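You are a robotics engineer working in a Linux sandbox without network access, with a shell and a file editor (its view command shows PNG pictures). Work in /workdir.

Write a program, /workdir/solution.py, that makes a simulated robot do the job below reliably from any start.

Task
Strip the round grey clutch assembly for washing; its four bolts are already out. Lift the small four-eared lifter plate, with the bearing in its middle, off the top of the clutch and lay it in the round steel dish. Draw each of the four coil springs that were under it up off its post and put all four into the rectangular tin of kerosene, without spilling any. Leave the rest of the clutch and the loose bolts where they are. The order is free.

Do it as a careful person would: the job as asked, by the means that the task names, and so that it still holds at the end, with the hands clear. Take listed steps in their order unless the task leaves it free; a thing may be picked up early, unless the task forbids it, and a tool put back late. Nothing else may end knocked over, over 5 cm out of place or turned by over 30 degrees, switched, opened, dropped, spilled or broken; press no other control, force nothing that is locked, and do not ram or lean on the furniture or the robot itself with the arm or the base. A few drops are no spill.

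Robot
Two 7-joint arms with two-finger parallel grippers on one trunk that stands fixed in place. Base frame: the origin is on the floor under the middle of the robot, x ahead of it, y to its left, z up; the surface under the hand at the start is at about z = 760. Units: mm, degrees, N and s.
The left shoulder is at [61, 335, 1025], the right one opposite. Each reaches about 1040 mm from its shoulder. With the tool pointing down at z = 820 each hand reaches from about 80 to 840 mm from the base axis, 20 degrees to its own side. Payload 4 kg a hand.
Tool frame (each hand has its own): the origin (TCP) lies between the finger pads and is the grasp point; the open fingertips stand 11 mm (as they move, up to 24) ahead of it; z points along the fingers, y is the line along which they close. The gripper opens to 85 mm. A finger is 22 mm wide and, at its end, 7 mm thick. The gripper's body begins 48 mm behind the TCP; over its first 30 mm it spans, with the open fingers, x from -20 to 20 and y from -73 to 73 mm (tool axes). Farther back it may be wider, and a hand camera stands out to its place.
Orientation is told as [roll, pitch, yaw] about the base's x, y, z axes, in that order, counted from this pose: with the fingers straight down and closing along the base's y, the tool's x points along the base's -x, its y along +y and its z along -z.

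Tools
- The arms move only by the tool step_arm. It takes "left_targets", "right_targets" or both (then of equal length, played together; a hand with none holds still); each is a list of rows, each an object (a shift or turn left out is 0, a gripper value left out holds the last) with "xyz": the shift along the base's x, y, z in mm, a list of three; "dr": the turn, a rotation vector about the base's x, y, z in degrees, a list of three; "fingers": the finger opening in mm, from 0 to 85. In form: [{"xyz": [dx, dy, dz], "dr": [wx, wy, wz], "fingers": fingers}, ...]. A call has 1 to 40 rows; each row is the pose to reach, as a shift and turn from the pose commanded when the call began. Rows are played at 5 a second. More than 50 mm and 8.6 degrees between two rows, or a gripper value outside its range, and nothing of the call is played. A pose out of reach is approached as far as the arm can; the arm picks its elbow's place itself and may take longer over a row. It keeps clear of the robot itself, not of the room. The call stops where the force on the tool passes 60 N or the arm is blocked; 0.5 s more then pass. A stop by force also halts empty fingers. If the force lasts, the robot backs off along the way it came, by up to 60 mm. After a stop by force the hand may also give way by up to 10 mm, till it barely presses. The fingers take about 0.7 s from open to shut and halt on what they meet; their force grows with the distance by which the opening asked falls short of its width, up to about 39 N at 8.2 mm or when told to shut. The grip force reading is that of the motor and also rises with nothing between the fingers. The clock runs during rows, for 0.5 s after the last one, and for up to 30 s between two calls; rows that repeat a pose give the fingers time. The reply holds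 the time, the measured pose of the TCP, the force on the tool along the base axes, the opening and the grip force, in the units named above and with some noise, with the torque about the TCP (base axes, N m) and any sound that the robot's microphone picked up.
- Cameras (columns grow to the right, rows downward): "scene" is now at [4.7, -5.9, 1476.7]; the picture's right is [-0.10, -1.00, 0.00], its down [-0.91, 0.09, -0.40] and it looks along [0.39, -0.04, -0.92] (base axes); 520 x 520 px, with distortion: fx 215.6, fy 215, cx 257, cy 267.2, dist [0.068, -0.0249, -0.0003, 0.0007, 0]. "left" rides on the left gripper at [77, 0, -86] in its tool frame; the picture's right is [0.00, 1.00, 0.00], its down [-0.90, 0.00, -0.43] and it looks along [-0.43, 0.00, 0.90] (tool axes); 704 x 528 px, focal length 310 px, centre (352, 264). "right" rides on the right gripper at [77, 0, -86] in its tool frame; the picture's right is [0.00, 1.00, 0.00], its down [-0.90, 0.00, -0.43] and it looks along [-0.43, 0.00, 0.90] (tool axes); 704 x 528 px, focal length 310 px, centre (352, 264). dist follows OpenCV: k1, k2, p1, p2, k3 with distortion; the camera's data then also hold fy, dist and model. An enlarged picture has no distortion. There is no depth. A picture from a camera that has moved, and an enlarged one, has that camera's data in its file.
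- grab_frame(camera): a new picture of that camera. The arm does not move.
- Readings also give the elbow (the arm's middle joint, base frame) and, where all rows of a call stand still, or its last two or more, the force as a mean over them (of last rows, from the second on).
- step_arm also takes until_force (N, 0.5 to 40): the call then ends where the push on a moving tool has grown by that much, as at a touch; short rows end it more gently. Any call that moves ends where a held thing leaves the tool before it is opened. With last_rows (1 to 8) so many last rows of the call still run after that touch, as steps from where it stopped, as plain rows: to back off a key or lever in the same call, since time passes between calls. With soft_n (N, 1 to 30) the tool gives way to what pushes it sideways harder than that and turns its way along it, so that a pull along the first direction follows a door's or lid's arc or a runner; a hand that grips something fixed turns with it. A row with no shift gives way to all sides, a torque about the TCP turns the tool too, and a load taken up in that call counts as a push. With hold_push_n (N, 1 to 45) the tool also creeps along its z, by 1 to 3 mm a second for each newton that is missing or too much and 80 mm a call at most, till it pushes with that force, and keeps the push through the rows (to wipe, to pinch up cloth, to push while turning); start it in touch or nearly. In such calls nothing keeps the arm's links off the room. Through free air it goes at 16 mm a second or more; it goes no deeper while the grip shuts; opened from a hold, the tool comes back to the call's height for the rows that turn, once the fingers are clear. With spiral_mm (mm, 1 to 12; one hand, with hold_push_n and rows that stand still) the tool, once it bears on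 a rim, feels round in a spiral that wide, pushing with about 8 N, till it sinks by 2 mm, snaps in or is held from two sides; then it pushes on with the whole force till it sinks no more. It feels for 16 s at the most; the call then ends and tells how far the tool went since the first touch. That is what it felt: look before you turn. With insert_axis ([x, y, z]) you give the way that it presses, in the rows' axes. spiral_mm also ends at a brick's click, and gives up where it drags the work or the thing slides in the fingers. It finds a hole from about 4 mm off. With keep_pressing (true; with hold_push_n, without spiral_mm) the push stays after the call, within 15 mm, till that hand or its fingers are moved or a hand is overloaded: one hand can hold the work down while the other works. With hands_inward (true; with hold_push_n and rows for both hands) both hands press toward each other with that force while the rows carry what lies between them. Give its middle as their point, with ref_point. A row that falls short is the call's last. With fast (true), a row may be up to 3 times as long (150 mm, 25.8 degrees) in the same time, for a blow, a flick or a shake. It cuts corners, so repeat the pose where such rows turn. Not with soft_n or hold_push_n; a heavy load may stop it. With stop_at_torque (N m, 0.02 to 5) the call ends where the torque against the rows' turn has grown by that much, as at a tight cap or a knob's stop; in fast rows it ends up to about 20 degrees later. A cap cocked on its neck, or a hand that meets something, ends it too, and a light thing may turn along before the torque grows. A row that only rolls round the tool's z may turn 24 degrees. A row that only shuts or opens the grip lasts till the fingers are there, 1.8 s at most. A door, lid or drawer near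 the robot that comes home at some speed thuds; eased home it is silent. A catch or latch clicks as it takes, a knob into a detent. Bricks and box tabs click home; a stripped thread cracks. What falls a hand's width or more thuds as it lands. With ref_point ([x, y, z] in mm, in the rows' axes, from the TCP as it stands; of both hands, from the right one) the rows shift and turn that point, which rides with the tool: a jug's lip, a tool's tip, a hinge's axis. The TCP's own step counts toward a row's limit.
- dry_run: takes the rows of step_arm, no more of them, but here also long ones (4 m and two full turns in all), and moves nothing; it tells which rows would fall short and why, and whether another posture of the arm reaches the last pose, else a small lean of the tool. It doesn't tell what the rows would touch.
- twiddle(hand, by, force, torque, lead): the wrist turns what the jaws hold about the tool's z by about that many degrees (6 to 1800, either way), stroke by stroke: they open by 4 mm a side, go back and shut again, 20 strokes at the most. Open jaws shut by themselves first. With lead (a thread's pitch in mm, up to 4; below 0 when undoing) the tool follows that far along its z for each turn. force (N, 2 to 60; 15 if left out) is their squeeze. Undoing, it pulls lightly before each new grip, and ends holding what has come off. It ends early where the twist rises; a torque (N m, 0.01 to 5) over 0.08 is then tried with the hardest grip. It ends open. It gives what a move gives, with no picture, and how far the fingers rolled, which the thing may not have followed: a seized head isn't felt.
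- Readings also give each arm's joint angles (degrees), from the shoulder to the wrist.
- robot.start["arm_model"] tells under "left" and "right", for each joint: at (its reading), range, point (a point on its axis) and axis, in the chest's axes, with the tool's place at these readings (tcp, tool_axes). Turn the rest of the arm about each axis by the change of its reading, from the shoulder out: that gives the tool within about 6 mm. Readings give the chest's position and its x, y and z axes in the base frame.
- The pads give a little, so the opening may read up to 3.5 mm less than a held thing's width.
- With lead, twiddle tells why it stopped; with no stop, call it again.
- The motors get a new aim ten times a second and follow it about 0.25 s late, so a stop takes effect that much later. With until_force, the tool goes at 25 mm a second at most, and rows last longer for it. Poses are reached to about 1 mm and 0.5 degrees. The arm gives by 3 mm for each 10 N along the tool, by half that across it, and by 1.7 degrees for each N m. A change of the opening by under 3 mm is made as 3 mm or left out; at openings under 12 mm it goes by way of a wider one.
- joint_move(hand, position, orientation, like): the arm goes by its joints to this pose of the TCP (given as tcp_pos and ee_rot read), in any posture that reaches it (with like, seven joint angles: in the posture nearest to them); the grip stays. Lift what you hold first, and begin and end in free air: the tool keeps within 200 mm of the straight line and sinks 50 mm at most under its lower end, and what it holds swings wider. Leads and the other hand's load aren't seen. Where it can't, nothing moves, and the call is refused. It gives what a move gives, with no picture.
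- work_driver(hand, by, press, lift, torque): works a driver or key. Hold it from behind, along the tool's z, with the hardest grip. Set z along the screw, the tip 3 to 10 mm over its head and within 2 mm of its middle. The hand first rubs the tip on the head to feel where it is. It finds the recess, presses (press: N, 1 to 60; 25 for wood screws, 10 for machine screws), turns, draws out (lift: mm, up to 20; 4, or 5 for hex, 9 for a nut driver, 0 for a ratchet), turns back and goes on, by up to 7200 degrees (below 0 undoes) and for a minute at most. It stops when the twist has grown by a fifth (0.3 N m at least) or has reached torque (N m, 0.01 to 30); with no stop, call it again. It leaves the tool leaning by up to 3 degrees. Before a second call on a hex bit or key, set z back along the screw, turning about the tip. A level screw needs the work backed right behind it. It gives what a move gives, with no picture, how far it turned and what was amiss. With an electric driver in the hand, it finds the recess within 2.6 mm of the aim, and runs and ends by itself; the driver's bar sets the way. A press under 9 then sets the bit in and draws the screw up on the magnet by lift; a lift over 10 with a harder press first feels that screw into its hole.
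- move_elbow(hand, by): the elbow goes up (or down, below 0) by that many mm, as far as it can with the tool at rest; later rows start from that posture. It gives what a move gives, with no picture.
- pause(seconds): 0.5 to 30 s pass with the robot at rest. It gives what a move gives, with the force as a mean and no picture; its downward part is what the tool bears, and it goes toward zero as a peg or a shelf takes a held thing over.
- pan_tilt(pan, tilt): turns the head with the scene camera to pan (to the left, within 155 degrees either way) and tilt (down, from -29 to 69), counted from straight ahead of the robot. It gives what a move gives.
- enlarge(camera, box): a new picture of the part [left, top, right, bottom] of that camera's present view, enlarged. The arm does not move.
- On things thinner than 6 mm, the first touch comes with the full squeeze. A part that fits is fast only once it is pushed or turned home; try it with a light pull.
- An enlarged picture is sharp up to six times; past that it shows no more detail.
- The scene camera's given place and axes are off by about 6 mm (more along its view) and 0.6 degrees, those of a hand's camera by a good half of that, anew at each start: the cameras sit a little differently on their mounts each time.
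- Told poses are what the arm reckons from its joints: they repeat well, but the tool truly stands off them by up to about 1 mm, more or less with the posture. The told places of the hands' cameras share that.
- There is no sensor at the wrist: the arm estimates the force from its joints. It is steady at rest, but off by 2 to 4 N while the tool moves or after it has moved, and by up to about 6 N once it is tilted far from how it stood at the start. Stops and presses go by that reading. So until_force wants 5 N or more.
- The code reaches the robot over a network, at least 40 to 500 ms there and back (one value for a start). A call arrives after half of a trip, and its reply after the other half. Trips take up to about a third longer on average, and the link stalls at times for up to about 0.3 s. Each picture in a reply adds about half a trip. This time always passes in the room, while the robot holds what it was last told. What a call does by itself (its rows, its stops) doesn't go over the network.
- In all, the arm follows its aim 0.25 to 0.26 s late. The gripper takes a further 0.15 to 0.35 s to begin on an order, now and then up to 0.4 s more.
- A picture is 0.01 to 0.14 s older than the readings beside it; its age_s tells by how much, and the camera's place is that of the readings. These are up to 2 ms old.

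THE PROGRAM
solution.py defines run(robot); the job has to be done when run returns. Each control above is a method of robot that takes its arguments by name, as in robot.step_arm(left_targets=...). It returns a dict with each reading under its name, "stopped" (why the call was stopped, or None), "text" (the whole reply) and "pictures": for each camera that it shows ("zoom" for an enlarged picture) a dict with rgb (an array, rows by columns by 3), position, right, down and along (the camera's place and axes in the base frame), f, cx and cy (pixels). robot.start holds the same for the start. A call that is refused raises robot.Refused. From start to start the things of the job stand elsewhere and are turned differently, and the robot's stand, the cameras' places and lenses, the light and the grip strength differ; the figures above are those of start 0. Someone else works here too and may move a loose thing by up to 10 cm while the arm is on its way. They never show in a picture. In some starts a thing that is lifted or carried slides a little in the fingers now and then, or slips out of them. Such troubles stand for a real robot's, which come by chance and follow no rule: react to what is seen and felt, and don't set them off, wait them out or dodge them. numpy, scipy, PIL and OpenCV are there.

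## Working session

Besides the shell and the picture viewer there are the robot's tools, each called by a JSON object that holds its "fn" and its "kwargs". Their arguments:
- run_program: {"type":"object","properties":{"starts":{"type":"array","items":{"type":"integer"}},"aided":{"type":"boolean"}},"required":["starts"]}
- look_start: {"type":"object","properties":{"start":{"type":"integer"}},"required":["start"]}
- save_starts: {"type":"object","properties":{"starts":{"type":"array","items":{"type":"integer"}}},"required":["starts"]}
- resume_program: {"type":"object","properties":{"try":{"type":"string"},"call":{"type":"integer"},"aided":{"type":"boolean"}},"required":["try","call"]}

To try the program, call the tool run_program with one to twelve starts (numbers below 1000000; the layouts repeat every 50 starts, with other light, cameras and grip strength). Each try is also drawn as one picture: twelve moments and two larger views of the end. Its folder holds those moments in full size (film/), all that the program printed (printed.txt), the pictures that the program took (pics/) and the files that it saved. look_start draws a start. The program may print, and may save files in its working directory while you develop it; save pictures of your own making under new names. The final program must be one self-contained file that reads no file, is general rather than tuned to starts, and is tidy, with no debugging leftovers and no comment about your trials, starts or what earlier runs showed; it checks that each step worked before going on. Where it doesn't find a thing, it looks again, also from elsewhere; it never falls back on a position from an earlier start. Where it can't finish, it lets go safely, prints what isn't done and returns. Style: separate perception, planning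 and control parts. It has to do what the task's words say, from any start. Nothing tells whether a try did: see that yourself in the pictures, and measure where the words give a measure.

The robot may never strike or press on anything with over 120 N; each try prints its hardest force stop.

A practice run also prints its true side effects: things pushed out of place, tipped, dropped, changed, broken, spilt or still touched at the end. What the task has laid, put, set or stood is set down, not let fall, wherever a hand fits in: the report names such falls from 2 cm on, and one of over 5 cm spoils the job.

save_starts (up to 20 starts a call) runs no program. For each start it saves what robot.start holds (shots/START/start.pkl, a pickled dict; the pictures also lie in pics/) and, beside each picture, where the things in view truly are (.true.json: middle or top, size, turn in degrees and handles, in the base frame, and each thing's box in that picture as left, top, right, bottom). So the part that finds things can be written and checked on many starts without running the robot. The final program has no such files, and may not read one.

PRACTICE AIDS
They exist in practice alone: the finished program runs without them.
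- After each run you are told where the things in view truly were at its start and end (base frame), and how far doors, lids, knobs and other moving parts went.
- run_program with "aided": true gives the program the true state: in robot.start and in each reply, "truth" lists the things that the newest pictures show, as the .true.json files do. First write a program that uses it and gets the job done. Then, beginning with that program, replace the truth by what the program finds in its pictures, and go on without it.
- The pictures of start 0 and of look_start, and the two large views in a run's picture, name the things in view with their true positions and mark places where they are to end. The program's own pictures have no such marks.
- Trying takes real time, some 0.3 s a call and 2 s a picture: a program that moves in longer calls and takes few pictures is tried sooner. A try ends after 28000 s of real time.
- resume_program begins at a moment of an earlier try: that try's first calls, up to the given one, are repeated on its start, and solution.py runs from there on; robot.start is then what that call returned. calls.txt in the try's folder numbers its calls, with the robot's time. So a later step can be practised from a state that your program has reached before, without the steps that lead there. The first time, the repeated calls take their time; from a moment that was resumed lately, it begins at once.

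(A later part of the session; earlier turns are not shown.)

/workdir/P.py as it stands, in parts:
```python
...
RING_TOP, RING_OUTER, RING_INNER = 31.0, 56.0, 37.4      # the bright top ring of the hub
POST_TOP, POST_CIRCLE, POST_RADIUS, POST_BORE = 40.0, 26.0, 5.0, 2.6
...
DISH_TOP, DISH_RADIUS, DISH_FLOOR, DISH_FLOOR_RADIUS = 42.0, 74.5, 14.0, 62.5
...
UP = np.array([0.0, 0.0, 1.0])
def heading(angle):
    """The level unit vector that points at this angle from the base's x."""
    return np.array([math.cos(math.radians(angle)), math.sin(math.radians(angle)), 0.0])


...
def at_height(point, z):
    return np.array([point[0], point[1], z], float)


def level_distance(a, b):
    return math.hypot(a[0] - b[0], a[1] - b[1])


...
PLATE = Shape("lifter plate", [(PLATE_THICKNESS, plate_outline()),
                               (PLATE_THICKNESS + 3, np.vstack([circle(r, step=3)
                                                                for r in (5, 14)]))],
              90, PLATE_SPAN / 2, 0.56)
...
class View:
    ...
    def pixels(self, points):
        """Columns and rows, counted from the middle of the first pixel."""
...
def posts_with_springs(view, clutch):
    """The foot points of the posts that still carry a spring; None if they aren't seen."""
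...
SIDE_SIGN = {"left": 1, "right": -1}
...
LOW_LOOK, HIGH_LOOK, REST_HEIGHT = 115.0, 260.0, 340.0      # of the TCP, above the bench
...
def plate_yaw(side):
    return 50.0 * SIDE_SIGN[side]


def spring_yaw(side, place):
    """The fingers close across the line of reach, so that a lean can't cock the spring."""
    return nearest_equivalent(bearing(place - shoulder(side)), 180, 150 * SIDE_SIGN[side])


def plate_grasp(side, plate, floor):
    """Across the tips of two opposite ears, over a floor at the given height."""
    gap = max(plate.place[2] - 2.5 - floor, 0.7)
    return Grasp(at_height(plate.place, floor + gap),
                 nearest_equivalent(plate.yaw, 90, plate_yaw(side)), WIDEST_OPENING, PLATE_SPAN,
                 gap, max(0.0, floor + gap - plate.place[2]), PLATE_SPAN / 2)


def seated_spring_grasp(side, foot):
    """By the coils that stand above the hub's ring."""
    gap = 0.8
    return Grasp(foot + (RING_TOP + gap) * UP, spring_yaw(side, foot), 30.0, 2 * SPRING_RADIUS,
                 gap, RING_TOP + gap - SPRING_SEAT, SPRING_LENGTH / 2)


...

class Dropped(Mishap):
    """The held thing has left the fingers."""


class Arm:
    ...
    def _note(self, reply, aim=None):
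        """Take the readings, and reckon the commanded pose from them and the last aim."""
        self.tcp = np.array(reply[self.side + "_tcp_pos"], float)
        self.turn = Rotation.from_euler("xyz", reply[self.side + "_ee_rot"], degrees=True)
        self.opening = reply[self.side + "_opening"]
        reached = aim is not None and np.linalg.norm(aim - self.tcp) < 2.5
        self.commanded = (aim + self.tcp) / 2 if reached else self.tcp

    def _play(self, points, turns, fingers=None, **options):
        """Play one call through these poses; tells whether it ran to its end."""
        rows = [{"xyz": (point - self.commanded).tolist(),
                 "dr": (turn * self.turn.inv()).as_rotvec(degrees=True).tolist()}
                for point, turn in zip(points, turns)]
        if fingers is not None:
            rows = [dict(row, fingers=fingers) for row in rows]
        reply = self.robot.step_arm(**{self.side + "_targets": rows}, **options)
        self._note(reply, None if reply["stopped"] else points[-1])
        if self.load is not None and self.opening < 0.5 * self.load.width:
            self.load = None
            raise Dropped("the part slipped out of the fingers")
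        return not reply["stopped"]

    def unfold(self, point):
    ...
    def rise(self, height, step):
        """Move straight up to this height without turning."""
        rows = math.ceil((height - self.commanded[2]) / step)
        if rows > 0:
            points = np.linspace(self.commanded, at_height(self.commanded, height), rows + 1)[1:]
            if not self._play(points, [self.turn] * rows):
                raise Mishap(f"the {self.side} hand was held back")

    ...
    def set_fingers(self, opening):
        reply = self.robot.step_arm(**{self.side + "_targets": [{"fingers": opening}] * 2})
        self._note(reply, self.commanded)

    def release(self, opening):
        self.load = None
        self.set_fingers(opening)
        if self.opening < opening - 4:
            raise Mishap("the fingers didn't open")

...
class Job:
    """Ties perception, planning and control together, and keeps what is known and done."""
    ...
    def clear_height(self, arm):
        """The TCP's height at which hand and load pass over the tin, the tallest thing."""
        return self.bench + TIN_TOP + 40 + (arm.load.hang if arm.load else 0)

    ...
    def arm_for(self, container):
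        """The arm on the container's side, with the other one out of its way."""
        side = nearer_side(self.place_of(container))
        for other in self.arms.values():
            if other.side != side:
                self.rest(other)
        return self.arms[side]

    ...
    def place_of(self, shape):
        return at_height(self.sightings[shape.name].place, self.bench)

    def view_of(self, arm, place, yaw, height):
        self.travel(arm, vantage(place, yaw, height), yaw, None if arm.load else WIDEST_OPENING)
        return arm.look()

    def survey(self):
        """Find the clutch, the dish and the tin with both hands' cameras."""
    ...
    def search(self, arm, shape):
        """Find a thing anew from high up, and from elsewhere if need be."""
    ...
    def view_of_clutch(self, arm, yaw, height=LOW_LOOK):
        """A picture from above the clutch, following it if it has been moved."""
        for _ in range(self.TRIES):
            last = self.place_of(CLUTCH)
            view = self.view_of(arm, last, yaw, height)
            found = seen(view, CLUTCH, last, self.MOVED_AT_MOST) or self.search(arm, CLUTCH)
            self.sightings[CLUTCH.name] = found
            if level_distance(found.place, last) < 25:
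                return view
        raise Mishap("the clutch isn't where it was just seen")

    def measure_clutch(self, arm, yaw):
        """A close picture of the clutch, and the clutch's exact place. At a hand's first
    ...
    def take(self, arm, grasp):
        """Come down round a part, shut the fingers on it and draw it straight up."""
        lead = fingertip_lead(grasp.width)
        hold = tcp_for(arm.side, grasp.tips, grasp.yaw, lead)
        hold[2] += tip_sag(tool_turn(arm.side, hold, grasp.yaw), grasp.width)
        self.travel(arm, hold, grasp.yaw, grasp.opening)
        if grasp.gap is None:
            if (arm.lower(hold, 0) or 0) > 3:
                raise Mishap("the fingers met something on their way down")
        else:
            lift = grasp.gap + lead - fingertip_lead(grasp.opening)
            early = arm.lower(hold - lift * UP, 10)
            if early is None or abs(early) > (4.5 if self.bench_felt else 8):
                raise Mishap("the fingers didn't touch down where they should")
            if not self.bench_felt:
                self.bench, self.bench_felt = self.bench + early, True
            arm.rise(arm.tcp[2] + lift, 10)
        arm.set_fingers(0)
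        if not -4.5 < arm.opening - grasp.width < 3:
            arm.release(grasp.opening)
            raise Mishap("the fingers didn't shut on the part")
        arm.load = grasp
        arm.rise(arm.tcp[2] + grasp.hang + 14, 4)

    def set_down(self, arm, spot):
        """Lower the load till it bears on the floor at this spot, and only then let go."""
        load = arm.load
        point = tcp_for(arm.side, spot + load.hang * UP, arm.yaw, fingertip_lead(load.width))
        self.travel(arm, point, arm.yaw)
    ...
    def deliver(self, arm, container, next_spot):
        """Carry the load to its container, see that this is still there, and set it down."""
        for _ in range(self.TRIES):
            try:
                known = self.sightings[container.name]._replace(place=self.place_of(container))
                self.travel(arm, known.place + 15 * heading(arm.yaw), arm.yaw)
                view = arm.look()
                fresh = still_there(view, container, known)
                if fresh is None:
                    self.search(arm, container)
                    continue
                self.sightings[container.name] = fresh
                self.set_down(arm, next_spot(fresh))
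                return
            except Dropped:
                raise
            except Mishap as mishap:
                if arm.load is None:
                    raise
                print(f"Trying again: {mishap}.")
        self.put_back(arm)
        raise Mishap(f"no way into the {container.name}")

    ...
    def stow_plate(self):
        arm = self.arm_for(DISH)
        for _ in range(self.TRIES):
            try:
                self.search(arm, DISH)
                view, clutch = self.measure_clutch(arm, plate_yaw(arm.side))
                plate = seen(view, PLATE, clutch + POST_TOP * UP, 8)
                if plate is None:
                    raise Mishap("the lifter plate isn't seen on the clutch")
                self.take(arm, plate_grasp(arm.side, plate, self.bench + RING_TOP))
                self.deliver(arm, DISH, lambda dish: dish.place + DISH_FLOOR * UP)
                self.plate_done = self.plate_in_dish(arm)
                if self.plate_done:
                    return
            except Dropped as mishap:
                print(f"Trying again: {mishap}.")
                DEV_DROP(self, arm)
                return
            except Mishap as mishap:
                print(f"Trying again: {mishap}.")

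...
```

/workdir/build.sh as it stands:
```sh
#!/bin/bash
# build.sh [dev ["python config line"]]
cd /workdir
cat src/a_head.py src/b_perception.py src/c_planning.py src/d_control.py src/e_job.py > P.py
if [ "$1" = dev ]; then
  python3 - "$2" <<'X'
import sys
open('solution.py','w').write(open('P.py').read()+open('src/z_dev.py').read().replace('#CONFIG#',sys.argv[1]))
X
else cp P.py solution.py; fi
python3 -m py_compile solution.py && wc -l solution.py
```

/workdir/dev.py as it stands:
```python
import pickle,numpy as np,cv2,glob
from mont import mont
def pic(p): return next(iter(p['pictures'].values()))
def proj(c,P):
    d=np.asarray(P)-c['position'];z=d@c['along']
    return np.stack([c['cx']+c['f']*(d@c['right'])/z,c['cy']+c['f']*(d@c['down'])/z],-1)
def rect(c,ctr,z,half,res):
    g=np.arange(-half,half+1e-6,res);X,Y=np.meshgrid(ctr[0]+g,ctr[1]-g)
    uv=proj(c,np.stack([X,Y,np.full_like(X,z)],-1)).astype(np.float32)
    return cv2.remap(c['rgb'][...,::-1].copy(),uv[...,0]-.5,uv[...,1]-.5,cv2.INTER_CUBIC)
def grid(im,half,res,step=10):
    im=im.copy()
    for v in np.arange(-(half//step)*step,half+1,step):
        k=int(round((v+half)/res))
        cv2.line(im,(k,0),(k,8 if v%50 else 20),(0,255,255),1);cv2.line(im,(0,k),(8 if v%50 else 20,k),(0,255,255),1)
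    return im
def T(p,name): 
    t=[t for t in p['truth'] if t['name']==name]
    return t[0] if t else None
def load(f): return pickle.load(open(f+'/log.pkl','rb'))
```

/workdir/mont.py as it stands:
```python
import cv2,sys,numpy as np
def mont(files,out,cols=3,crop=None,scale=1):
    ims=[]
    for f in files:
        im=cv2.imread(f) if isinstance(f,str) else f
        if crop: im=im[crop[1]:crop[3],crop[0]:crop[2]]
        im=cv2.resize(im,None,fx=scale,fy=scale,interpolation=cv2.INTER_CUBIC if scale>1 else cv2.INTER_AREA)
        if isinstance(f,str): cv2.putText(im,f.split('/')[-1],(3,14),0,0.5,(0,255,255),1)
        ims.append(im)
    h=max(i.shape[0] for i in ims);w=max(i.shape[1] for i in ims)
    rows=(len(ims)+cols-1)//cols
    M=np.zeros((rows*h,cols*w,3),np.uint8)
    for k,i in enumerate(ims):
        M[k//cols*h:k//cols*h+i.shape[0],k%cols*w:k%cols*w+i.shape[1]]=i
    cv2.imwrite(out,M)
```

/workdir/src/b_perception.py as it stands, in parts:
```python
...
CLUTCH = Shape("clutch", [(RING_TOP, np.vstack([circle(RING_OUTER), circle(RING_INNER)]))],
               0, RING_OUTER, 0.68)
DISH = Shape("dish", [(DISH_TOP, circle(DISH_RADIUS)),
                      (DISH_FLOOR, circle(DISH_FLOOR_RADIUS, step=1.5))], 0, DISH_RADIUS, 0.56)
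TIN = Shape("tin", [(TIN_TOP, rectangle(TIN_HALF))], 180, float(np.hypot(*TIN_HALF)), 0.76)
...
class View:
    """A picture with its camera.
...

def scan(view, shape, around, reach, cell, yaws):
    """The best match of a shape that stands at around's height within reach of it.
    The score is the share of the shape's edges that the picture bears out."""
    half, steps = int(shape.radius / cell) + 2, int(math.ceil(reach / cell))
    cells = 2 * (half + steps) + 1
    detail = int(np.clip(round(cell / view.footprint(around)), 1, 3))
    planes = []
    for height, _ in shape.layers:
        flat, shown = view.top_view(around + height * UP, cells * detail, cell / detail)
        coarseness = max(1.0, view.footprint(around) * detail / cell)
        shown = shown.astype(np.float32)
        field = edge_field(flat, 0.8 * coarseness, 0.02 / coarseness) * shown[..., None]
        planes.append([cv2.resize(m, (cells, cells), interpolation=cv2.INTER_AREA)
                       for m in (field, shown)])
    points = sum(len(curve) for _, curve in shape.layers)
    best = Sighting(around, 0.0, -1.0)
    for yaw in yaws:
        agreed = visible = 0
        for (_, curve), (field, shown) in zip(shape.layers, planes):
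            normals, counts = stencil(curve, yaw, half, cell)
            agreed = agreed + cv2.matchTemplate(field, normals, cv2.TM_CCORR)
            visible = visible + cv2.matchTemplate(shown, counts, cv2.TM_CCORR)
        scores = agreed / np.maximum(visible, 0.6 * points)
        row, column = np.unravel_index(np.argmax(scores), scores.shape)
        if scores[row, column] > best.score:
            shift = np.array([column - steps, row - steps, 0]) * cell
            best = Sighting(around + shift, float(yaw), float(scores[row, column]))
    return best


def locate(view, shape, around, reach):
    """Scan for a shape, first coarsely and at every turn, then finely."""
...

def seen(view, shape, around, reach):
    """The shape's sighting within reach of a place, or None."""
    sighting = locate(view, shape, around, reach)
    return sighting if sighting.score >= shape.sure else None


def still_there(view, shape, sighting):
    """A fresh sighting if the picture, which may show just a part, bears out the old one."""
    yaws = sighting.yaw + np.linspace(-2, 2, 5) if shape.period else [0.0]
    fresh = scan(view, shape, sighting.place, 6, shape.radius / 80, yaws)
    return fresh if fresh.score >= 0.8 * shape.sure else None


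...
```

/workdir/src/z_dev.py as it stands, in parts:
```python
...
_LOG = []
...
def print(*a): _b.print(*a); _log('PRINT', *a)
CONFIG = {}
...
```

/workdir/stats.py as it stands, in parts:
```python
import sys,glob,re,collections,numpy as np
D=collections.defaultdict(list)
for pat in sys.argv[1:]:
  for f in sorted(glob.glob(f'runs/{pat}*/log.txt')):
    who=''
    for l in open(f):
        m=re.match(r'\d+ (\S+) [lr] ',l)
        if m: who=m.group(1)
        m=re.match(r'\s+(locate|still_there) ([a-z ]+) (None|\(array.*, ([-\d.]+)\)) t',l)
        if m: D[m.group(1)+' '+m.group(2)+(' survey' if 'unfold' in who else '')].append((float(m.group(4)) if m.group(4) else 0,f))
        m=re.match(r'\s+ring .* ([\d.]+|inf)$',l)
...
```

```bash
cd /workdir && sed -n '/^18 /,/^36 /p' runs/007_start56/log.txt | cut -c1-250; echo; sed -n '/^55 /,/^59 /p' runs/007_start57/log.txt | cut -c1-250; echo;  sed -n '/^79 /,/^83 /p' runs/007_start61/log.txt | cut -c1-250; python3 stats.py 007; cat runs/007_start56/printed.txt | tail; grep -h "set_down/lower" runs/007_*/log.txt | awk '{print $3,$7}' | sort | tr '\n' ' '
```

```text
18 stow_plate/take/lower r 29.6 [550.5, -51.0, 802.3] [0.0, -0.2, -45.0] F [-2.2, 0.2, -0.6] w 85.3 j [19, 50, -20, 79, 20, 54, 91] ['stopped in row 21 (right hand): the force on the tool changed by as much as was asked; the commanded pose now ']
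19 stow_plate/take/rise r 30.6 [551.1, -50.5, 814.5] [0.0, -0.3, -45.0] F [0.1, 1.3, 1.7] w 85.3 j [19, 50, -20, 78, 19, 56, 92] []
20 work/stow_plate/take/set_fingers r 32.8 [551.0, -50.7, 814.3] [0.1, -0.3, -45.0] F [0.3, 0.8, 1.1] w 70.5 j [19, 50, -20, 78, 19, 56, 92] []
21 stow_plate/take/rise r 34.3 [550.7, -50.6, 827.8] [0.1, -0.3, -45.0] F [-0.1, -1.0, -0.4] w 51.6 j [19, 48, -21, 78, 19, 57, 92] ['stopped in row 4 (right hand): the held thing left the tool; the commanded pose is now the measured one']
PRINT Trying again: the right hand was held back.
22 view_of/travel/rise r 35.6 [550.8, -50.4, 876.2] [0.1, -0.3, -45.0] F [-3.0, 1.1, -2.0] w 34.8 j [18, 45, -22, 75, 18, 64, 93] []
PRINT Trying again: the part slipped out of the fingers.
23 view_of/travel/glide r 37.1 [556.2, -56.1, 1020.9] [0.2, 0.1, -44.9] F [0.0, 1.1, -2.9] w 84.8 j [18, 39, -24, 58, 15, 86, 97] []
24 grab_frame {'camera': 'right'} 8
25 view_of/travel/glide r 38.6 [570.9, -70.1, 920.8] [-0.2, 0.0, -45.4] F [1.2, 0.5, -0.3] w 84.8 j [15, 44, -23, 68, 17, 71, 96] []
26 grab_frame {'camera': 'right'} 9
27 view_of/travel/glide r 42.2 [530.5, -69.8, 921.3] [-0.1, 0.1, -135.1] F [-0.2, -1.4, -1.2] w 84.8 j [27, 37, -2, 78, 1, 65, 15] []
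28 grab_frame {'camera': 'right'} 10
29 rest/travel/glide r 44.7 [539.8, -290.1, 1101.0] [0.2, -0.1, -134.9] F [-1.1, -0.2, -3.5] w 84.8 j [5, 23, 0, 67, 0, 90, 40] []
30 view_of/travel/glide l 47.0 [468.0, 191.8, 1020.7] [0.1, 0.0, 45.1] F [1.2, 2.5, 0.0] w 85.3 j [6, 19, -18, 89, 6, 73, 110] []
31 grab_frame {'camera': 'left'} 11
    locate tin (array([461.5, 181.6, 761. ]), 9.3, 0.92) t0.4
32 view_of/travel/glide l 50.5 [563.3, -34.4, 961.9] [0.1, 0.0, 52.0] F [0.2, 0.9, 0.6] w 85.3 j [30, 48, -15, 49, 11, 84, 86] []
33 grab_frame {'camera': 'left'} 12
    locate clutch (array([545.8, -54.3, 761. ]), 0.0, 0.92) t0.0
34 view_of/travel/glide l 52.8 [568.9, -25.8, 876.7] [0.1, 0.0, 52.0] F [0.1, 1.9, -0.2] w 85.3 j [28, 52, -15, 58, 12, 71, 86] []
35 grab_frame {'camera': 'left'} 13
    locate clutch (array([546.9, -54.9, 761. ]), 0.0, 0.54) t0.1
36 view_of/travel/glide l 55.5 [550.8, -47.6, 1020.2] [-0.3, -0.2, 52.3] F [0.0, 1.5, 0.2] w 85.3 j [32, 47, -16, 41, 12, 93, 85] []

55 stow_springs/take/lower l 95.8 [568.0, 18.6, 815.2] [0.2, 0.0, 148.4] F [0.3, 0.6, 1.7] w 30.4 j [35, 51, 8, 70, -7, 59, 5] ['stopped in row 21 (left hand): the force on the tool changed by as much as was asked; the commanded pose now l']
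56 stow_springs/take/rise l 96.6 [568.4, 18.7, 816.1] [0.2, 0.0, 148.4] F [-0.5, 0.8, 1.6] w 30.0 j [35, 51, 8, 70, -8, 59, 5] []
57 work/stow_springs/take/set_fingers l 98.3 [568.4, 18.7, 816.2] [0.2, 0.0, 148.4] F [-0.3, 0.6, 1.6] w 15.6 j [35, 51, 8, 70, -8, 59, 5] []
58 stow_springs/take/rise l 99.9 [567.6, 18.9, 837.1] [0.2, 0.1, 148.4] F [-0.8, -0.7, 1.2] w 0.0 j [35, 50, 8, 70, -7, 61, 5] ['stopped in row 6 (left hand): the held thing left the tool; the commanded pose is now the measured one']
PRINT Trying again: the part slipped out of the fingers.
59 view_of/travel/rise l 100.9 [567.8, 19.0, 875.8] [0.2, 0.1, 148.4] F [1.1, -1.0, -0.1] w 0.0 j [35, 47, 8, 67, -7, 66, 5] []

79 stow_springs/take/lower l 149.8 [568.3, 31.4, 814.7] [0.2, 0.0, 149.9] F [-1.9, 0.3, 1.3] w 30.1 j [34, 50, 7, 72, -7, 58, 5] ['stopped in row 22 (left hand): the force on the tool changed by as much as was asked; the commanded pose now l']
80 stow_springs/take/rise l 150.5 [568.3, 31.1, 815.7] [0.3, 0.0, 149.9] F [-1.2, 0.8, 0.8] w 29.5 j [34, 50, 7, 72, -7, 58, 5] []
81 work/stow_springs/take/set_fingers l 151.9 [568.4, 31.1, 815.8] [0.3, 0.0, 149.9] F [-1.2, 0.9, 0.8] w 15.7 j [34, 50, 7, 72, -7, 58, 5] []
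82 stow_springs/take/rise l 153.3 [568.2, 31.5, 834.4] [0.3, 0.0, 149.9] F [-1.3, 1.6, 0.7] w 0.0 j [34, 49, 7, 71, -7, 60, 4] ['stopped in row 5 (left hand): the held thing left the tool; the commanded pose is now the measured one']
PRINT Trying again: the part slipped out of the fingers.
83 view_of/travel/rise l 154.5 [567.8, 31.6, 876.2] [0.3, 0.0, 149.9] F [-0.6, -0.5, 1.6] w 0.0 j [34, 46, 8, 69, -6, 66, 4] []
locate clutch survey         24 low [0.83 0.85 0.86 0.87 0.88] med 0.9 high [0.92 0.93 0.93] 007_start51
       [ 0  0  0  0  0  0  0  0  0  0  1  9 14  0]
locate dish survey           24 low [0.4  0.4  0.43 0.43 0.44] med 0.735 high [0.89 0.89 0.9 ] 007_start51
       [0 0 5 3 2 0 0 1 1 5 2 4 1 0]
locate tin survey            24 low [0.4  0.45 0.46 0.48 0.49] med 0.8049999999999999 high [0.97 0.97 0.98] 007_start58
       [0 0 1 5 2 1 2 0 1 0 0 1 3 8]
locate dish                  23 low [0.75 0.75 0.77 0.77 0.78] med 0.81 high [0.84 0.84 0.87] 007_start53
locate clutch                138 low [0.44 0.44 0.48 0.48 0.49] med 0.945 high [0.98 0.98 0.98] 007_start56
ring                         70 low [0.02 0.02 0.02 0.03 0.03] med 0.225 high [0.43 0.46 0.54] 007_start50
locate lifter plate          23 low [0.75 0.75 0.76 0.76 0.76] med 0.79 high [0.81 0.82 0.82] 007_start57
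still_there dish             11 low [0.73 0.76 0.76 0.81 0.81] med 0.83 high [0.87 0.88 0.89] 007_start50
locate tin                   12 low [0.88 0.89 0.92 0.92 0.92] med 0.945 high [0.97 0.97 0.97] 007_start51
locate posts                 58 low [0.6  0.74 0.77 0.78 0.78] med 0.83 high [0.86 0.86 0.86] 007_start56
still_there tin              44 low [0.64 0.64 0.66 0.67 0.68] med 0.895 high [0.92 0.92 0.93] 007_start51
21 stow_plate/take/rise [550.7, -50.6, 827.8] ['stopped in row 4 (right hand): the held thing left the tool; the comma']
Trying again: the right hand was held back.
Trying again: the part slipped out of the fingers.
Not done: the lifter plate isn't in the dish.
Not done: 0 of 4 springs are in the tin.
clock 64.8 calls 42
l 806.0] l 807.1] l 807.5] l 807.6] l 807.7] l 807.7] l 807.9] l 808.2] l 808.3] l 808.5] l 808.5] l 808.6] l 808.7] l 808.9] l 809.0] l 809.0] l 809.0] l 809.0] l 809.1] l 809.1] l 809.1] l 809.1] l 809.1] l 809.1] l 809.2] l 809.2] l 809.2] l 809.2] l 809.2] l 809.4] l 809.4] l 809.5] l 809.5] l 809.5] l 809.6] l 809.6] l 809.7] l 809.8] l 809.8] l 809.8] l 809.8] l 809.9] l 810.4] l 810.6] r 789.9] r 790.1] r 790.2] r 790.2] r 790.2] r 790.3] r 790.4] r 790.5] r 790.7] r 790.8] r 790.8] 
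```

```bash
cd /workdir && python3 - <<'E'
from dev import *
L=load('runs/007_start56')
print([(i,l[0]) for i,l in enumerate(L)])
mont([pic(L[i][3])['rgb'][...,::-1].copy() for i in (5,6,7,9)],'m1.png',2,crop=(152,40,552,400),scale=1.5)
E
```

```text
[(0, 'work'), (1, 'work'), (2, 'search'), (3, 'view_of_clutch'), (4, 'view_of_clutch'), (5, 'search'), (6, 'view_of_clutch'), (7, 'search'), (8, 'drop'), (9, 'drop'), (10, 'drop'), (11, 'search'), (12, 'view_of_clutch'), (13, 'view_of_clutch'), (14, 'search'), (15, 'view_of_clutch'), (16, 'search')]
```

View /workdir/m1.png

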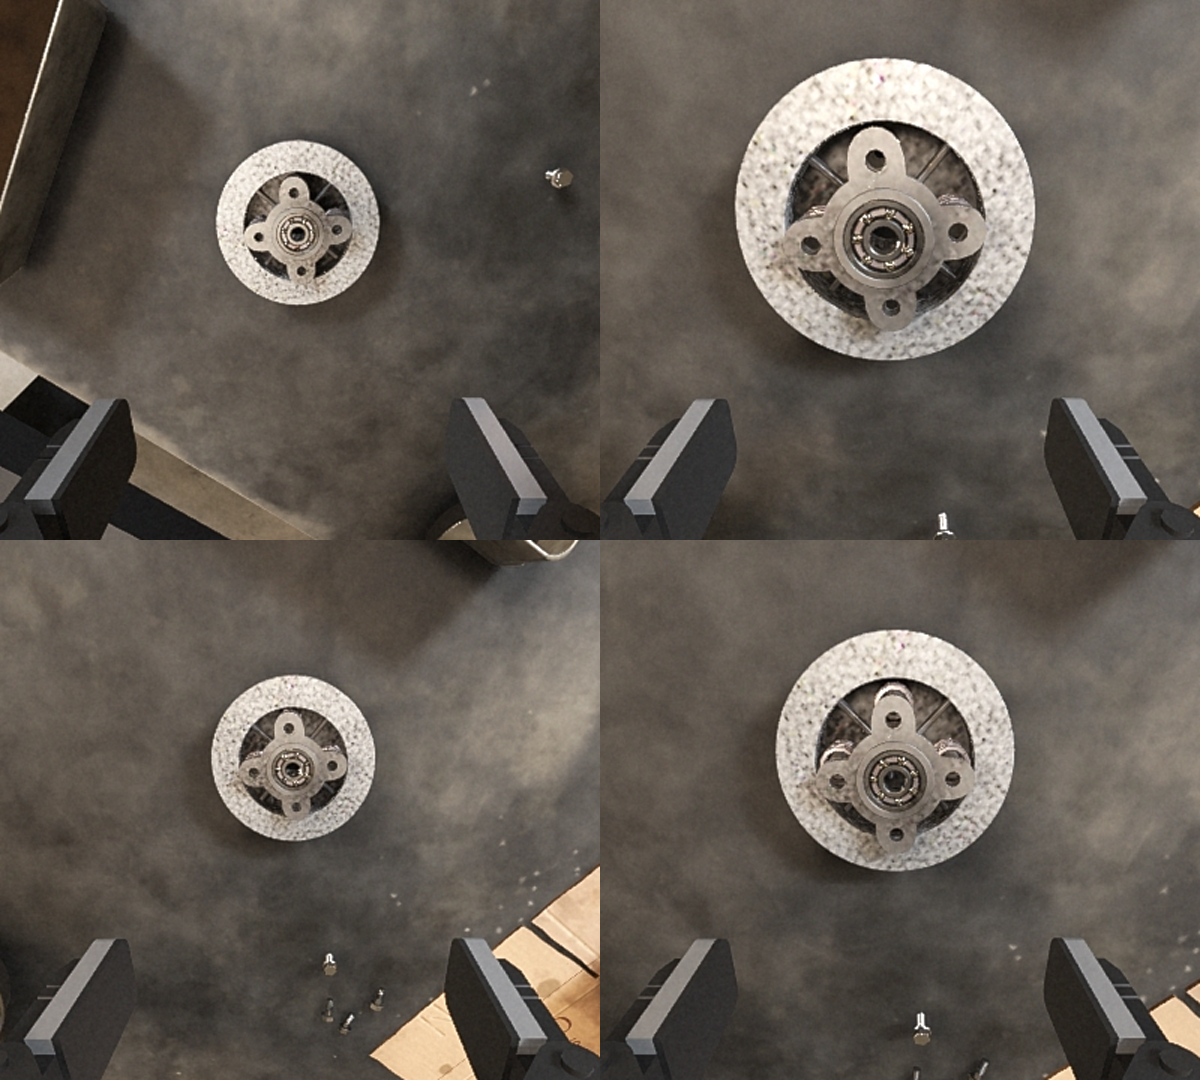

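```bash
cd /workdir && grep -n "locate clutch.*0\.[456].)" runs/007_*/log.txt | cut -c1-150; sed -n '/^36 /,$p' runs/007_start56/log.txt | cut -c1-170; python3 - <<'E'
from dev import *
L=load('runs/007_start56')
mont([pic(L[i][3])['rgb'][...,::-1].copy() for i in (3,4,13,15)],'m1.png',2,crop=(152,0,552,400),scale=1.3)
E
cat runs/007_start56/calls.txt | sed -n 18,25p | cut -c1-300
```

```text
runs/007_start50/log.txt:25:    locate clutch (array([599.6,  -2.7, 760. ]), 0.0, 0.67) t0.1
runs/007_start51/log.txt:19:    locate clutch (array([648.9, -47.4, 760. ]), 0.0, 0.58) t0.1
runs/007_start51/log.txt:25:    locate clutch (array([647.2, -53. , 760. ]), 0.0, 0.53) t0.1
runs/007_start51/log.txt:54:    locate clutch (array([647.1, -50.3, 760.5]), 0.0, 0.95) t0.0
runs/007_start51/log.txt:57:    locate clutch (array([647.7, -51.2, 760.5]), 0.0, 0.76) t0.1
runs/007_start51/log.txt:60:    locate clutch (array([651.3, -51.2, 760.5]), 0.0, 0.71) t0.1
runs/007_start51/log.txt:78:    locate clutch (array([649.3, -49.7, 760.5]), 0.0, 0.97) t0.1
runs/007_start51/log.txt:96:    locate clutch (array([649. , -49.6, 760.5]), 0.0, 0.97) t0.1
runs/007_start51/log.txt:114:    locate clutch (array([649.3, -49.7, 760.5]), 0.0, 0.97) t0.1
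runs/007_start51/log.txt:132:    locate clutch (array([649.1, -49.4, 760.5]), 0.0, 0.97) t0.1
runs/007_start52/log.txt:19:    locate clutch (array([657.6,  -3.2, 760. ]), 0.0, 0.54) t0.1
runs/007_start52/log.txt:25:    locate clutch (array([653.1,   5.8, 760. ]), 0.0, 0.53) t0.1
runs/007_start53/log.txt:19:    locate clutch (array([648.9,  46.1, 760. ]), 0.0, 0.52) t0.1
runs/007_start53/log.txt:25:    locate clutch (array([654.2,  43. , 760. ]), 0.0, 0.48) t0.1
runs/007_start54/log.txt:19:    locate clutch (array([552.3,  49.2, 760. ]), 0.0, 0.55) t0.1
runs/007_start54/log.txt:25:    locate clutch (array([550.1,  49.8, 760. ]), 0.0, 0.54) t0.1
runs/007_start54/log.txt:57:    locate clutch (array([553.5,  50.4, 760.9]), 0.0, 0.52) t0.1
runs/007_start54/log.txt:63:    locate clutch (array([548.2,  50.7, 760.9]), 0.0, 0.51) t0.1
runs/007_start56/log.txt:19:    locate clutch (array([552.3, -49.2, 760. ]), 0.0, 0.44) t0.1
runs/007_start56/log.txt:25:    locate clutch (array([549., -52., 760.]), 0.0, 0.44) t0.1
runs/007_start56/log.txt:54:    locate clutch (array([546.9, -54.9, 761. ]), 0.0, 0.54) t0.1
runs/007_start56/log.txt:60:    locate clutch (array([556.2, -54.6, 761. ]), 0.0, 0.56) t0.1
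runs/007_start57/log.txt:48:    locate clutch (array([553.1,  -0.9, 760.5]), 0.0, 0.97) t0.0
runs/007_start57/log.txt:51:    locate clutch (array([553.1,  -1.4, 760.5]), 0.0, 0.53) t0.1
runs/007_start57/log.txt:57:    locate clutch (array([551.7,   3.9, 760.5]), 0.0, 0.61) t0.1
runs/007_start57/log.txt:60:    locate clutch (array([550.3,   3.9, 760.5]), 0.0, 0.98) t0.1
runs/007_start57/log.txt:150:    locate clutch (array([549.9,   1.3, 760.5]), 0.0, 0.96) t0.1
runs/007_start58/log.txt:19:    locate clutch (array([604.1,  50. , 760. ]), 0.0, 0.49) t0.1
runs/007_start58/log.txt:25:    locate clutch (array([599.6,  51.2, 760. ]), 0.0, 0.48) t0.1
runs/007_start60/log.txt:48:    locate clutch (array([652.8,  47.9, 760.5]), 0.0, 0.97) t0.0
runs/007_start60/log.txt:51:    locate clutch (array([653.4,  47.9, 760.5]), 0.0, 0.95) t0.1
runs/007_start60/log.txt:54:    locate clutch (array([652. ,  52.7, 760.5]), 0.0, 0.95) t0.1
runs/007_start60/log.txt:72:    locate clutch (array([650.3,  49.8, 760.5]), 0.0, 0.97) t0.1
runs/007_start60/log.txt:90:    locate clutch (array([650.3,  48.9, 760.5]), 0.0, 0.97) t0.1
runs/007_start60/log.txt:108:    locate clutch (array([650.2,  49.2, 760.5]), 0.0, 0.97) t0.1
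runs/007_start60/log.txt:126:    locate clutch (array([649.7,  48.9, 760.5]), 0.0, 0.97) t0.1
36 view_of/travel/glide l 55.5 [550.8, -47.6, 1020.2] [-0.3, -0.2, 52.3] F [0.0, 1.5, 0.2] w 85.3 j [32, 47, -16, 41, 12, 93, 85] []
37 grab_frame {'camera': 'left'} 14
    locate clutch (array([545.8, -54.3, 761. ]), 0.0, 0.93) t0.1
38 view_of/travel/glide l 59.8 [515.8, -32.3, 876.6] [0.0, -0.1, 142.2] F [1.0, 2.0, -0.8] w 85.3 j [41, 45, 5, 70, -4, 65, 2] []
39 grab_frame {'camera': 'left'} 15
    locate clutch (array([556.2, -54.6, 761. ]), 0.0, 0.56) t0.1
40 view_of/travel/glide l 61.7 [539.0, -50.1, 1021.6] [0.1, 0.2, 142.2] F [0.0, 0.3, 0.3] w 85.3 j [40, 45, 5, 44, -3, 91, 1] []
41 grab_frame {'camera': 'left'} 16
    locate clutch (array([556.2, -55.4, 761. ]), 0.0, 0.94) t0.1
   ring [550.6 -49.7 760.9] [-0.89  5.99 -2.1   0.28 -0.01 -0.  ] 0.21
    locate posts (array([553.9, -52. , 761. ]), 47.3, 0.6) t0.1
42 rest/travel/glide l 64.8 [540.2, 290.5, 1100.8] [0.1, 0.2, 142.2] F [0.9, 0.7, -0.5] w 85.3 j [10, 23, 9, 67, -4, 90, 36] []
PRINT Not done: the lifter plate isn't in the dish.
PRINT Not done: 0 of 4 springs are in the tin.
18 29.6 s step_arm
19 30.6 s step_arm
20 32.8 s step_arm
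21 34.3 s step_arm
22 35.6 s step_arm
23 37.1 s step_arm
24 37.2 s grab_frame
25 38.6 s step_arm
```

View /workdir/m1.png

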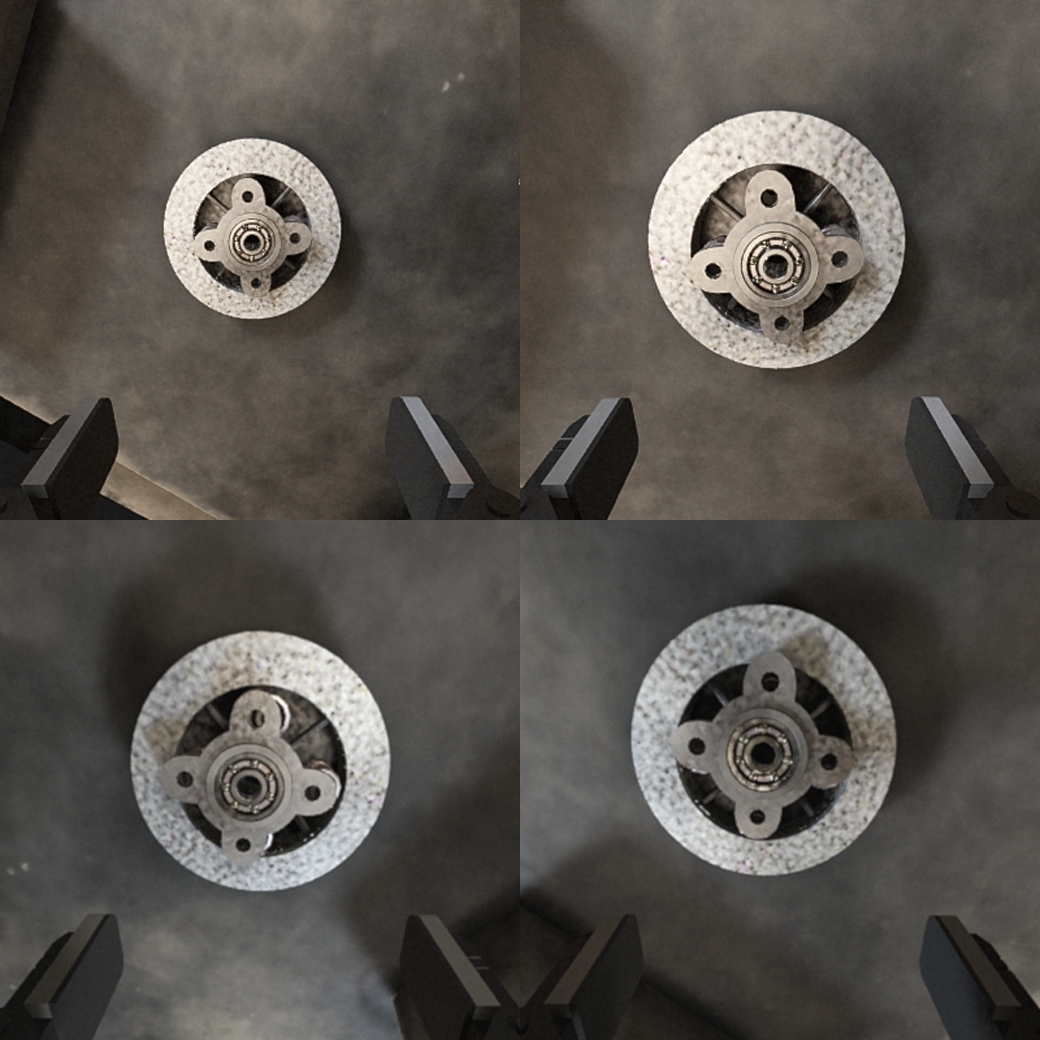

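```bash
cd /workdir && cat > solution.py <<'E'
def run(robot):
    def show(tag,o):
        print(tag,o['clock'],o['right_tcp_pos'],o['right_opening'],o['right_finger_force'],o['stopped'])
    def look():
        p=robot.grab_frame(camera='right')
        print('   ',[(t['centre'],t['yaw'],t['tilt']) for t in p['truth'] if t['name']=='clutch lifter plate'])
    show('start',robot.start);look()
    show('pause',robot.pause(seconds=1));look()
    show('up',robot.step_arm(right_targets=[dict(xyz=[0,0,16*i]) for i in (1,2,3)]));look()
E
```

```text
(no output)
```

{"fn": "resume_program", "kwargs": {"try": "007_start56", "call": 21, "aided": true}}

```text
start 56: the program ran to its end; ended at 38 s after 5 calls; force stops 0; side effects: lifter is still touched; picture: runs/008_start56/film.png
truly, at the start (base frame, mm): clutch lifter plate middle [550.0, -51.0, 804.0], turned -90.0 degrees; parts dish top [425.0, -406.0, 774.0], turned -175.0 degrees; worn clutch spring middle [568.0, -69.0, 785.0], turned -90.0 degrees; kerosene wash tin middle [467.0, 185.0, 797.0], turned 9.0 degrees; worn clutch spring middle [568.0, -32.0, 785.0], turned -90.0 degrees; worn clutch spring middle [532.0, -32.0, 785.0], turned -90.0 degrees; worn clutch spring middle [532.0, -68.0, 785.0], turned -90.0 degrees; lifter bearing ring middle [550.0, -50.0, 804.0], turned to 0.0 degrees (shut 0.0, open 360.0); ribbed clutch hub middle [550.0, -50.0, 778.0], turned -90.0 degrees; clutch pressure plate middle [550.0, -50.0, 780.0], turned -90.0 degrees; steel parts dish middle [425.0, -406.0, 781.0], turned -175.0 degrees
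truly, at the end (base frame, mm): clutch lifter plate middle [549.0, -50.0, 851.0], turned -88.0 degrees; parts dish top [425.0, -406.0, 774.0], turned -175.0 degrees; worn clutch spring middle [568.0, -68.0, 785.0], turned -90.0 degrees; kerosene wash tin middle [467.0, 185.0, 797.0], turned 9.0 degrees; worn clutch spring middle [568.0, -32.0, 785.0], turned -90.0 degrees; worn clutch spring middle [532.0, -32.0, 785.0], turned -90.0 degrees; worn clutch spring middle [532.0, -68.0, 785.0], turned -90.0 degrees; lifter bearing ring middle [549.0, -49.0, 851.0], turned to -0.0 degrees (shut 0.0, open 360.0); ribbed clutch hub middle [550.0, -50.0, 778.0], turned -90.0 degrees; clutch pressure plate middle [550.0, -50.0, 780.0], turned -90.0 degrees; clutch bolt middle [690.0, -169.0, 771.0], turned -90.0 degrees; clutch bolt middle [728.0, -214.0, 765.0], turned -5.0 degrees; clutch bolt middle [753.0, -214.0, 765.0], turned 57.0 degrees; main bearing ring middle [932.0, 26.0, 886.0], turned to 0.0 degrees (shut 0.0, open 360.0); crankshaft middle [932.0, 26.0, 883.0], turned -90.0 degrees; steel parts dish middle [425.0, -406.0, 781.0], turned -175.0 degrees
truly, parts that move: lifter bearing ring turns from 0 (shut) to 360 (open) degrees: 0 at the start, 0 to 0 on the way, -0 at the end; main bearing ring turns from 0 (shut) to 360 (open) degrees: 0 at the start, 0 to 0 on the way, 0 at the end
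start 34.3 [550.6, -50.4, 828.2] 51.6 1.8 stopped in row 4 (right hand): the held thing left the tool; the commanded pose is now the measured one
    [([549.0, -50.0, 804.0], -88.0, 0)]
pause 36.3 [550.7, -50.3, 828.6] 34.8 39.8 None
    [([549.0, -50.0, 804.0], -88.0, 0)]
up 37.8 [550.6, -50.4, 875.7] 34.8 39.4 None
    [([549.0, -50.0, 851.0], -88.0, 0)]
```

```bash
cd /workdir && python3 - <<'E'
s=open('src/b_perception.py').read()
s=s.replace('''def scan(view, shape, around, reach, cell, yaws):
    """The best match of a shape that stands at around's height within reach of it.
    The score is the share of the shape's edges that the picture bears out."""''','''def scan(view, shape, around, reach, cell, yaws, least=0.6):
    """The best match of a shape that stands at around's height within reach of it. The score
    is the share that the picture bears out of the edges in view, or of the least share of all."""''')
s=s.replace("np.maximum(visible, 0.6 * points)","np.maximum(visible, least * points)")
s=s.replace('''def seen(view, shape, around, reach):
    """The shape's sighting within reach of a place, or None."""
    sighting = locate(view, shape, around, reach)
''','''def seen(view, shape, around, reach, heights=(0,)):
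    """The shape's sighting within reach of a place, at one of these heights over it, or None."""
    sighting = max((locate(view, shape, around + height * UP, reach) for height in heights),
                   key=lambda sighting: sighting.score)
''')
s=s.replace('''    fresh = scan(view, shape, sighting.place, 6, shape.radius / 80, yaws)
    return fresh if fresh.score >= 0.8 * shape.sure else None''','''    fresh = scan(view, shape, sighting.place, 6, shape.radius / 80, yaws, least=0.35)
    return fresh if fresh.score >= shape.sure else None''')
open('src/b_perception.py','w').write(s)
s=open('src/e_job.py').read()
s=s.replace('''            found = seen(view, CLUTCH, last, self.MOVED_AT_MOST) or self.search(arm, CLUTCH)
''','''            found = seen(view, CLUTCH, last, self.MOVED_AT_MOST, (-6, -3, 0, 3, 6)) \\
                or self.search(arm, CLUTCH)
''')
open('src/e_job.py','w').write(s)
E
./build.sh dev
cat > t8.py <<'E'
from dev import *
from P import *
import re,collections
from multiprocessing import Pool
def mounts(f):
    m={};h=None
    for l in open(f+'/log.txt'):
        k=re.search(r"camera': '(\w+)'",l)
        if k:h=k.group(1)
        k=re.match(r'\s+ring \[.*?\] \[(.*?)\]',l)
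        if k:m[h]=np.array(k.group(1).split(),float)
    return m
def one(f):
    L=load(f);out=[];m=mounts(f);rng=np.random.default_rng(0)
    txt=open(f+'/log.txt').read().split('\n')
    for i,l in enumerate(txt):
        k=re.match(r"\d+ grab_frame .* (\d+)$",l)
        if not k: continue
        tag,h,o,p=L[int(k.group(1))];n=txt[i+1]
        k=re.search(r'array\(\[(.*?)\]\), ([-\d.]+), ([\d.]+)',n)
        if not k: continue
        place=np.array(k.group(1).split(','),float);yaw=float(k.group(2))
        if tag=='view_of_clutch' and float(k.group(3))<.9:
            v=View(pic(p),opening=85)
            out.append(('clutch',max(locate(v,CLUTCH,place+d*UP,140).score for d in(-6,-3,0,3,6))))
            out.append(('FALSEclutch',max(locate(v,CLUTCH,place+d*UP+200*heading(o[h+'_ee_rot'][2]+90),120).score for d in(-6,-3,0,3,6))))
        if 'still_there' in n:
            sh=TIN if 'tin' in n else DISH;tcp=np.array(o[h+'_tcp_pos'])
            v=View(pic(p),m[h],o[h+'_opening'],(tcp-(31 if sh is TIN else 16)*UP,14 if sh is TIN else 36))
            f=lambda pl,y:scan(v,sh,pl,6,sh.radius/80,y+np.linspace(-2,2,5) if sh.period else [0],least=.35).score
            out.append((sh.name,f(place,yaw)))
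            for j in range(4):
                out.append(('FALSE'+sh.name,f(place+rng.uniform(20,100)*heading(rng.uniform(0,360)),yaw)))
    return out
if __name__=='__main__':
    cv2.setNumThreads(1);D=collections.defaultdict(list)
    for o in Pool(2).imap(one,sorted(glob.glob('runs/007_*'))):
        for k,v in o: D[k].append(v)
    for k,v in D.items(): print(k,len(v),np.percentile(v,[0,2,10,50,90,98,100]).round(2))
E
python3 t8.py
```

```text
879 solution.py
clutch 45 [0.86 0.87 0.88 0.89 0.97 0.97 0.97]
FALSEclutch 45 [0.11 0.12 0.14 0.18 0.3  0.35 0.36]
dish 11 [0.73 0.74 0.75 0.83 0.88 0.89 0.89]
FALSEdish 44 [-0.03 -0.01  0.    0.08  0.35  0.38  0.38]
tin 44 [0.83 0.87 0.89 0.9  0.92 0.93 0.93]
FALSEtin 176 [-0.06 -0.04 -0.02  0.17  0.49  0.6   0.91]
```

```bash
cd /workdir && python3 - <<'E'
s=open('src/d_control.py').read()
s=s.replace('''class Dropped(Mishap):
    """The held thing has left the fingers."""
''','''class Slipped(Mishap):
    """The held thing has left its place between the fingers."""
''')
s=s.replace('''        if self.load is not None and self.opening < 0.5 * self.load.width:
            self.load = None
            raise Dropped("the part slipped out of the fingers")
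        return not reply["stopped"]
''','''        if self.load is not None and (self.opening < self.load.width - 6
                                      or "left the tool" in (reply["stopped"] or "")):
            raise Slipped("the part slipped in the fingers")
        return not reply["stopped"]
''')
s=s.replace('''    def release(self, opening):
''','''    def still_holds(self):
        """After a slip: shut the fingers again, and tell whether they have caught the part."""
        self.set_fingers(0)
        self.load = self.load._replace(width=self.opening) if self.opening > 3 else None
        return self.load is not None

    def release(self, opening):
''')
open('src/d_control.py','w').write(s)
s=open('src/e_job.py').read()
s=s.replace('''        arm.load = grasp
        arm.rise(arm.tcp[2] + grasp.hang + 14, 4)
''','''        arm.load = grasp
        try:
            arm.rise(arm.tcp[2] + grasp.hang + 14, 4)
        except Mishap:
            arm.release(grasp.opening)
            raise
''')
s=s.replace("known.place + 15 * heading(arm.yaw), arm.yaw)","known.place + (112 - container.radius) * heading(arm.yaw), arm.yaw)")
s=s.replace('''            except Dropped:
                raise
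            except Mishap as mishap:
''','''            except Slipped:
                if not arm.still_holds():
                    raise
            except Mishap as mishap:
''')
s=s.replace("except Dropped as","except Slipped as")
open('src/e_job.py','w').write(s)
E
cat > src/y_collect.py <<'E'

def _drop(job, arm, target, rng):
    """carry toward target and let go at a random point"""
    clear = job.clear_height(arm); w = arm.load.width
    start = arm.commanded
    up = np.linspace(start, at_height(start, clear), 4)[1:]
    n = math.ceil(level_distance(start, target) / 25)
    side = np.linspace(at_height(start, clear), at_height(target, clear), n + 1)[1:]
    turn = arm.turn
    if rng.random() < CONFIG.get('early', .25):
        pts = list(up[:int(rng.integers(1, 4))])
    else:
        arm.rise(clear, 20); turn = arm.turn
        pts = list(side[:int(rng.integers(1, max(2, int(n * CONFIG.get('far', .75))))) + 1])
    rows = [{"xyz": (p - arm.commanded).tolist()} for p in pts]
    for r in rows[-2:]: r['fingers'] = min(85, w + 10)
    arm.load = None
    arm._note(job.robot.step_arm(**{arm.side + '_targets': rows}))
    job.robot.pause(seconds=2)

def _shoot(job, arm, name, known, k):
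    p = at_height(arm.tcp, job.bench); sign = SIDE_SIGN[arm.side]; yaw = arm.yaw
    job.robot.tag = f'wide{k}'
    v = job.view_of(arm, p, yaw, 260)
    T = [t for t in _LOG[-1][3]['truth'] if t['name'] == name and all(np.linalg.norm(np.subtract(t['centre'], q)) > 3 for q in known)]
    job.robot.tag = f'tile{k}'
    for box in ([20, 20, 372, 284], [332, 20, 684, 284]): arm.look(box)
    _b.print('  ', name[-6:], 'hand', p[:2].round() - job.place_of(CLUTCH)[:2].round(), [(np.subtract(t['centre'], job.place_of(CLUTCH)).round().tolist(), t['tilt']) for t in T if name != 'worn clutch spring' or abs(t['centre'][2] - 785) > 1 or t['tilt'] > 3])
    for t in T:
        c = np.array(t['centre'], float); known.append(c)
        seated = name == 'worn clutch spring' and abs(c[2] - 785) <= 1 and t['tilt'] <= 3 and abs(level_distance(c, job.place_of(CLUTCH)) - 26) < 3
        if seated or c[2] < 750 or c[0] > 780: continue
        job.robot.tag = f'close{k}'
        for y in (yaw, yaw - 90 * np.sign(abs(yaw) - 100) * sign):
            v = job.view_of(arm, at_height(c, job.bench), y, LOW_LOOK)
            u = v.pixels(c); arm.look([int(u[0] - 117), int(u[1] - 88), int(u[0] + 117), int(u[1] + 88)])
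    job.robot.tag = ''

def _collect(robot):
    rng = np.random.default_rng(int(abs(robot.start['left_tcp_pos'][0] * 1000 + robot.start['pictures']['left']['rgb'].sum())) % 100000)
    job = Job(robot); job.survey()
    arm = job.arm_for(DISH)
    view, clutch = job.measure_clutch(arm, plate_yaw(arm.side))
    plate = seen(view, PLATE, clutch + POST_TOP * UP, 8)
    job.take(arm, plate_grasp(arm.side, plate, job.bench + RING_TOP))
    if CONFIG.get('plate', True):
        _drop(job, arm, job.place_of(DISH), rng)
        _shoot(job, arm, 'clutch lifter plate', [], 'p')
    else: job.deliver(arm, DISH, lambda dish: dish.place + DISH_FLOOR * UP)
    arm = job.arm_for(TIN); known = []
    for k in range(4):
        try:
            view, clutch = job.measure_clutch(arm, spring_yaw(arm.side, job.place_of(CLUTCH)))
            if seen(view, PLATE, clutch + POST_TOP * UP, 25): break
            feet = posts_with_springs(view, clutch)
            if not feet: break
            job.take(arm, seated_spring_grasp(arm.side, feet[int(rng.integers(len(feet)))]))
            _drop(job, arm, job.place_of(TIN), rng)
            _shoot(job, arm, 'worn clutch spring', known, k)
        except Mishap as e: _b.print(e)
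_run = _collect
E
cat P.py > /dev/null; ./build.sh dev; cat src/y_collect.py >> solution.py
```

```text
890 solution.py
```

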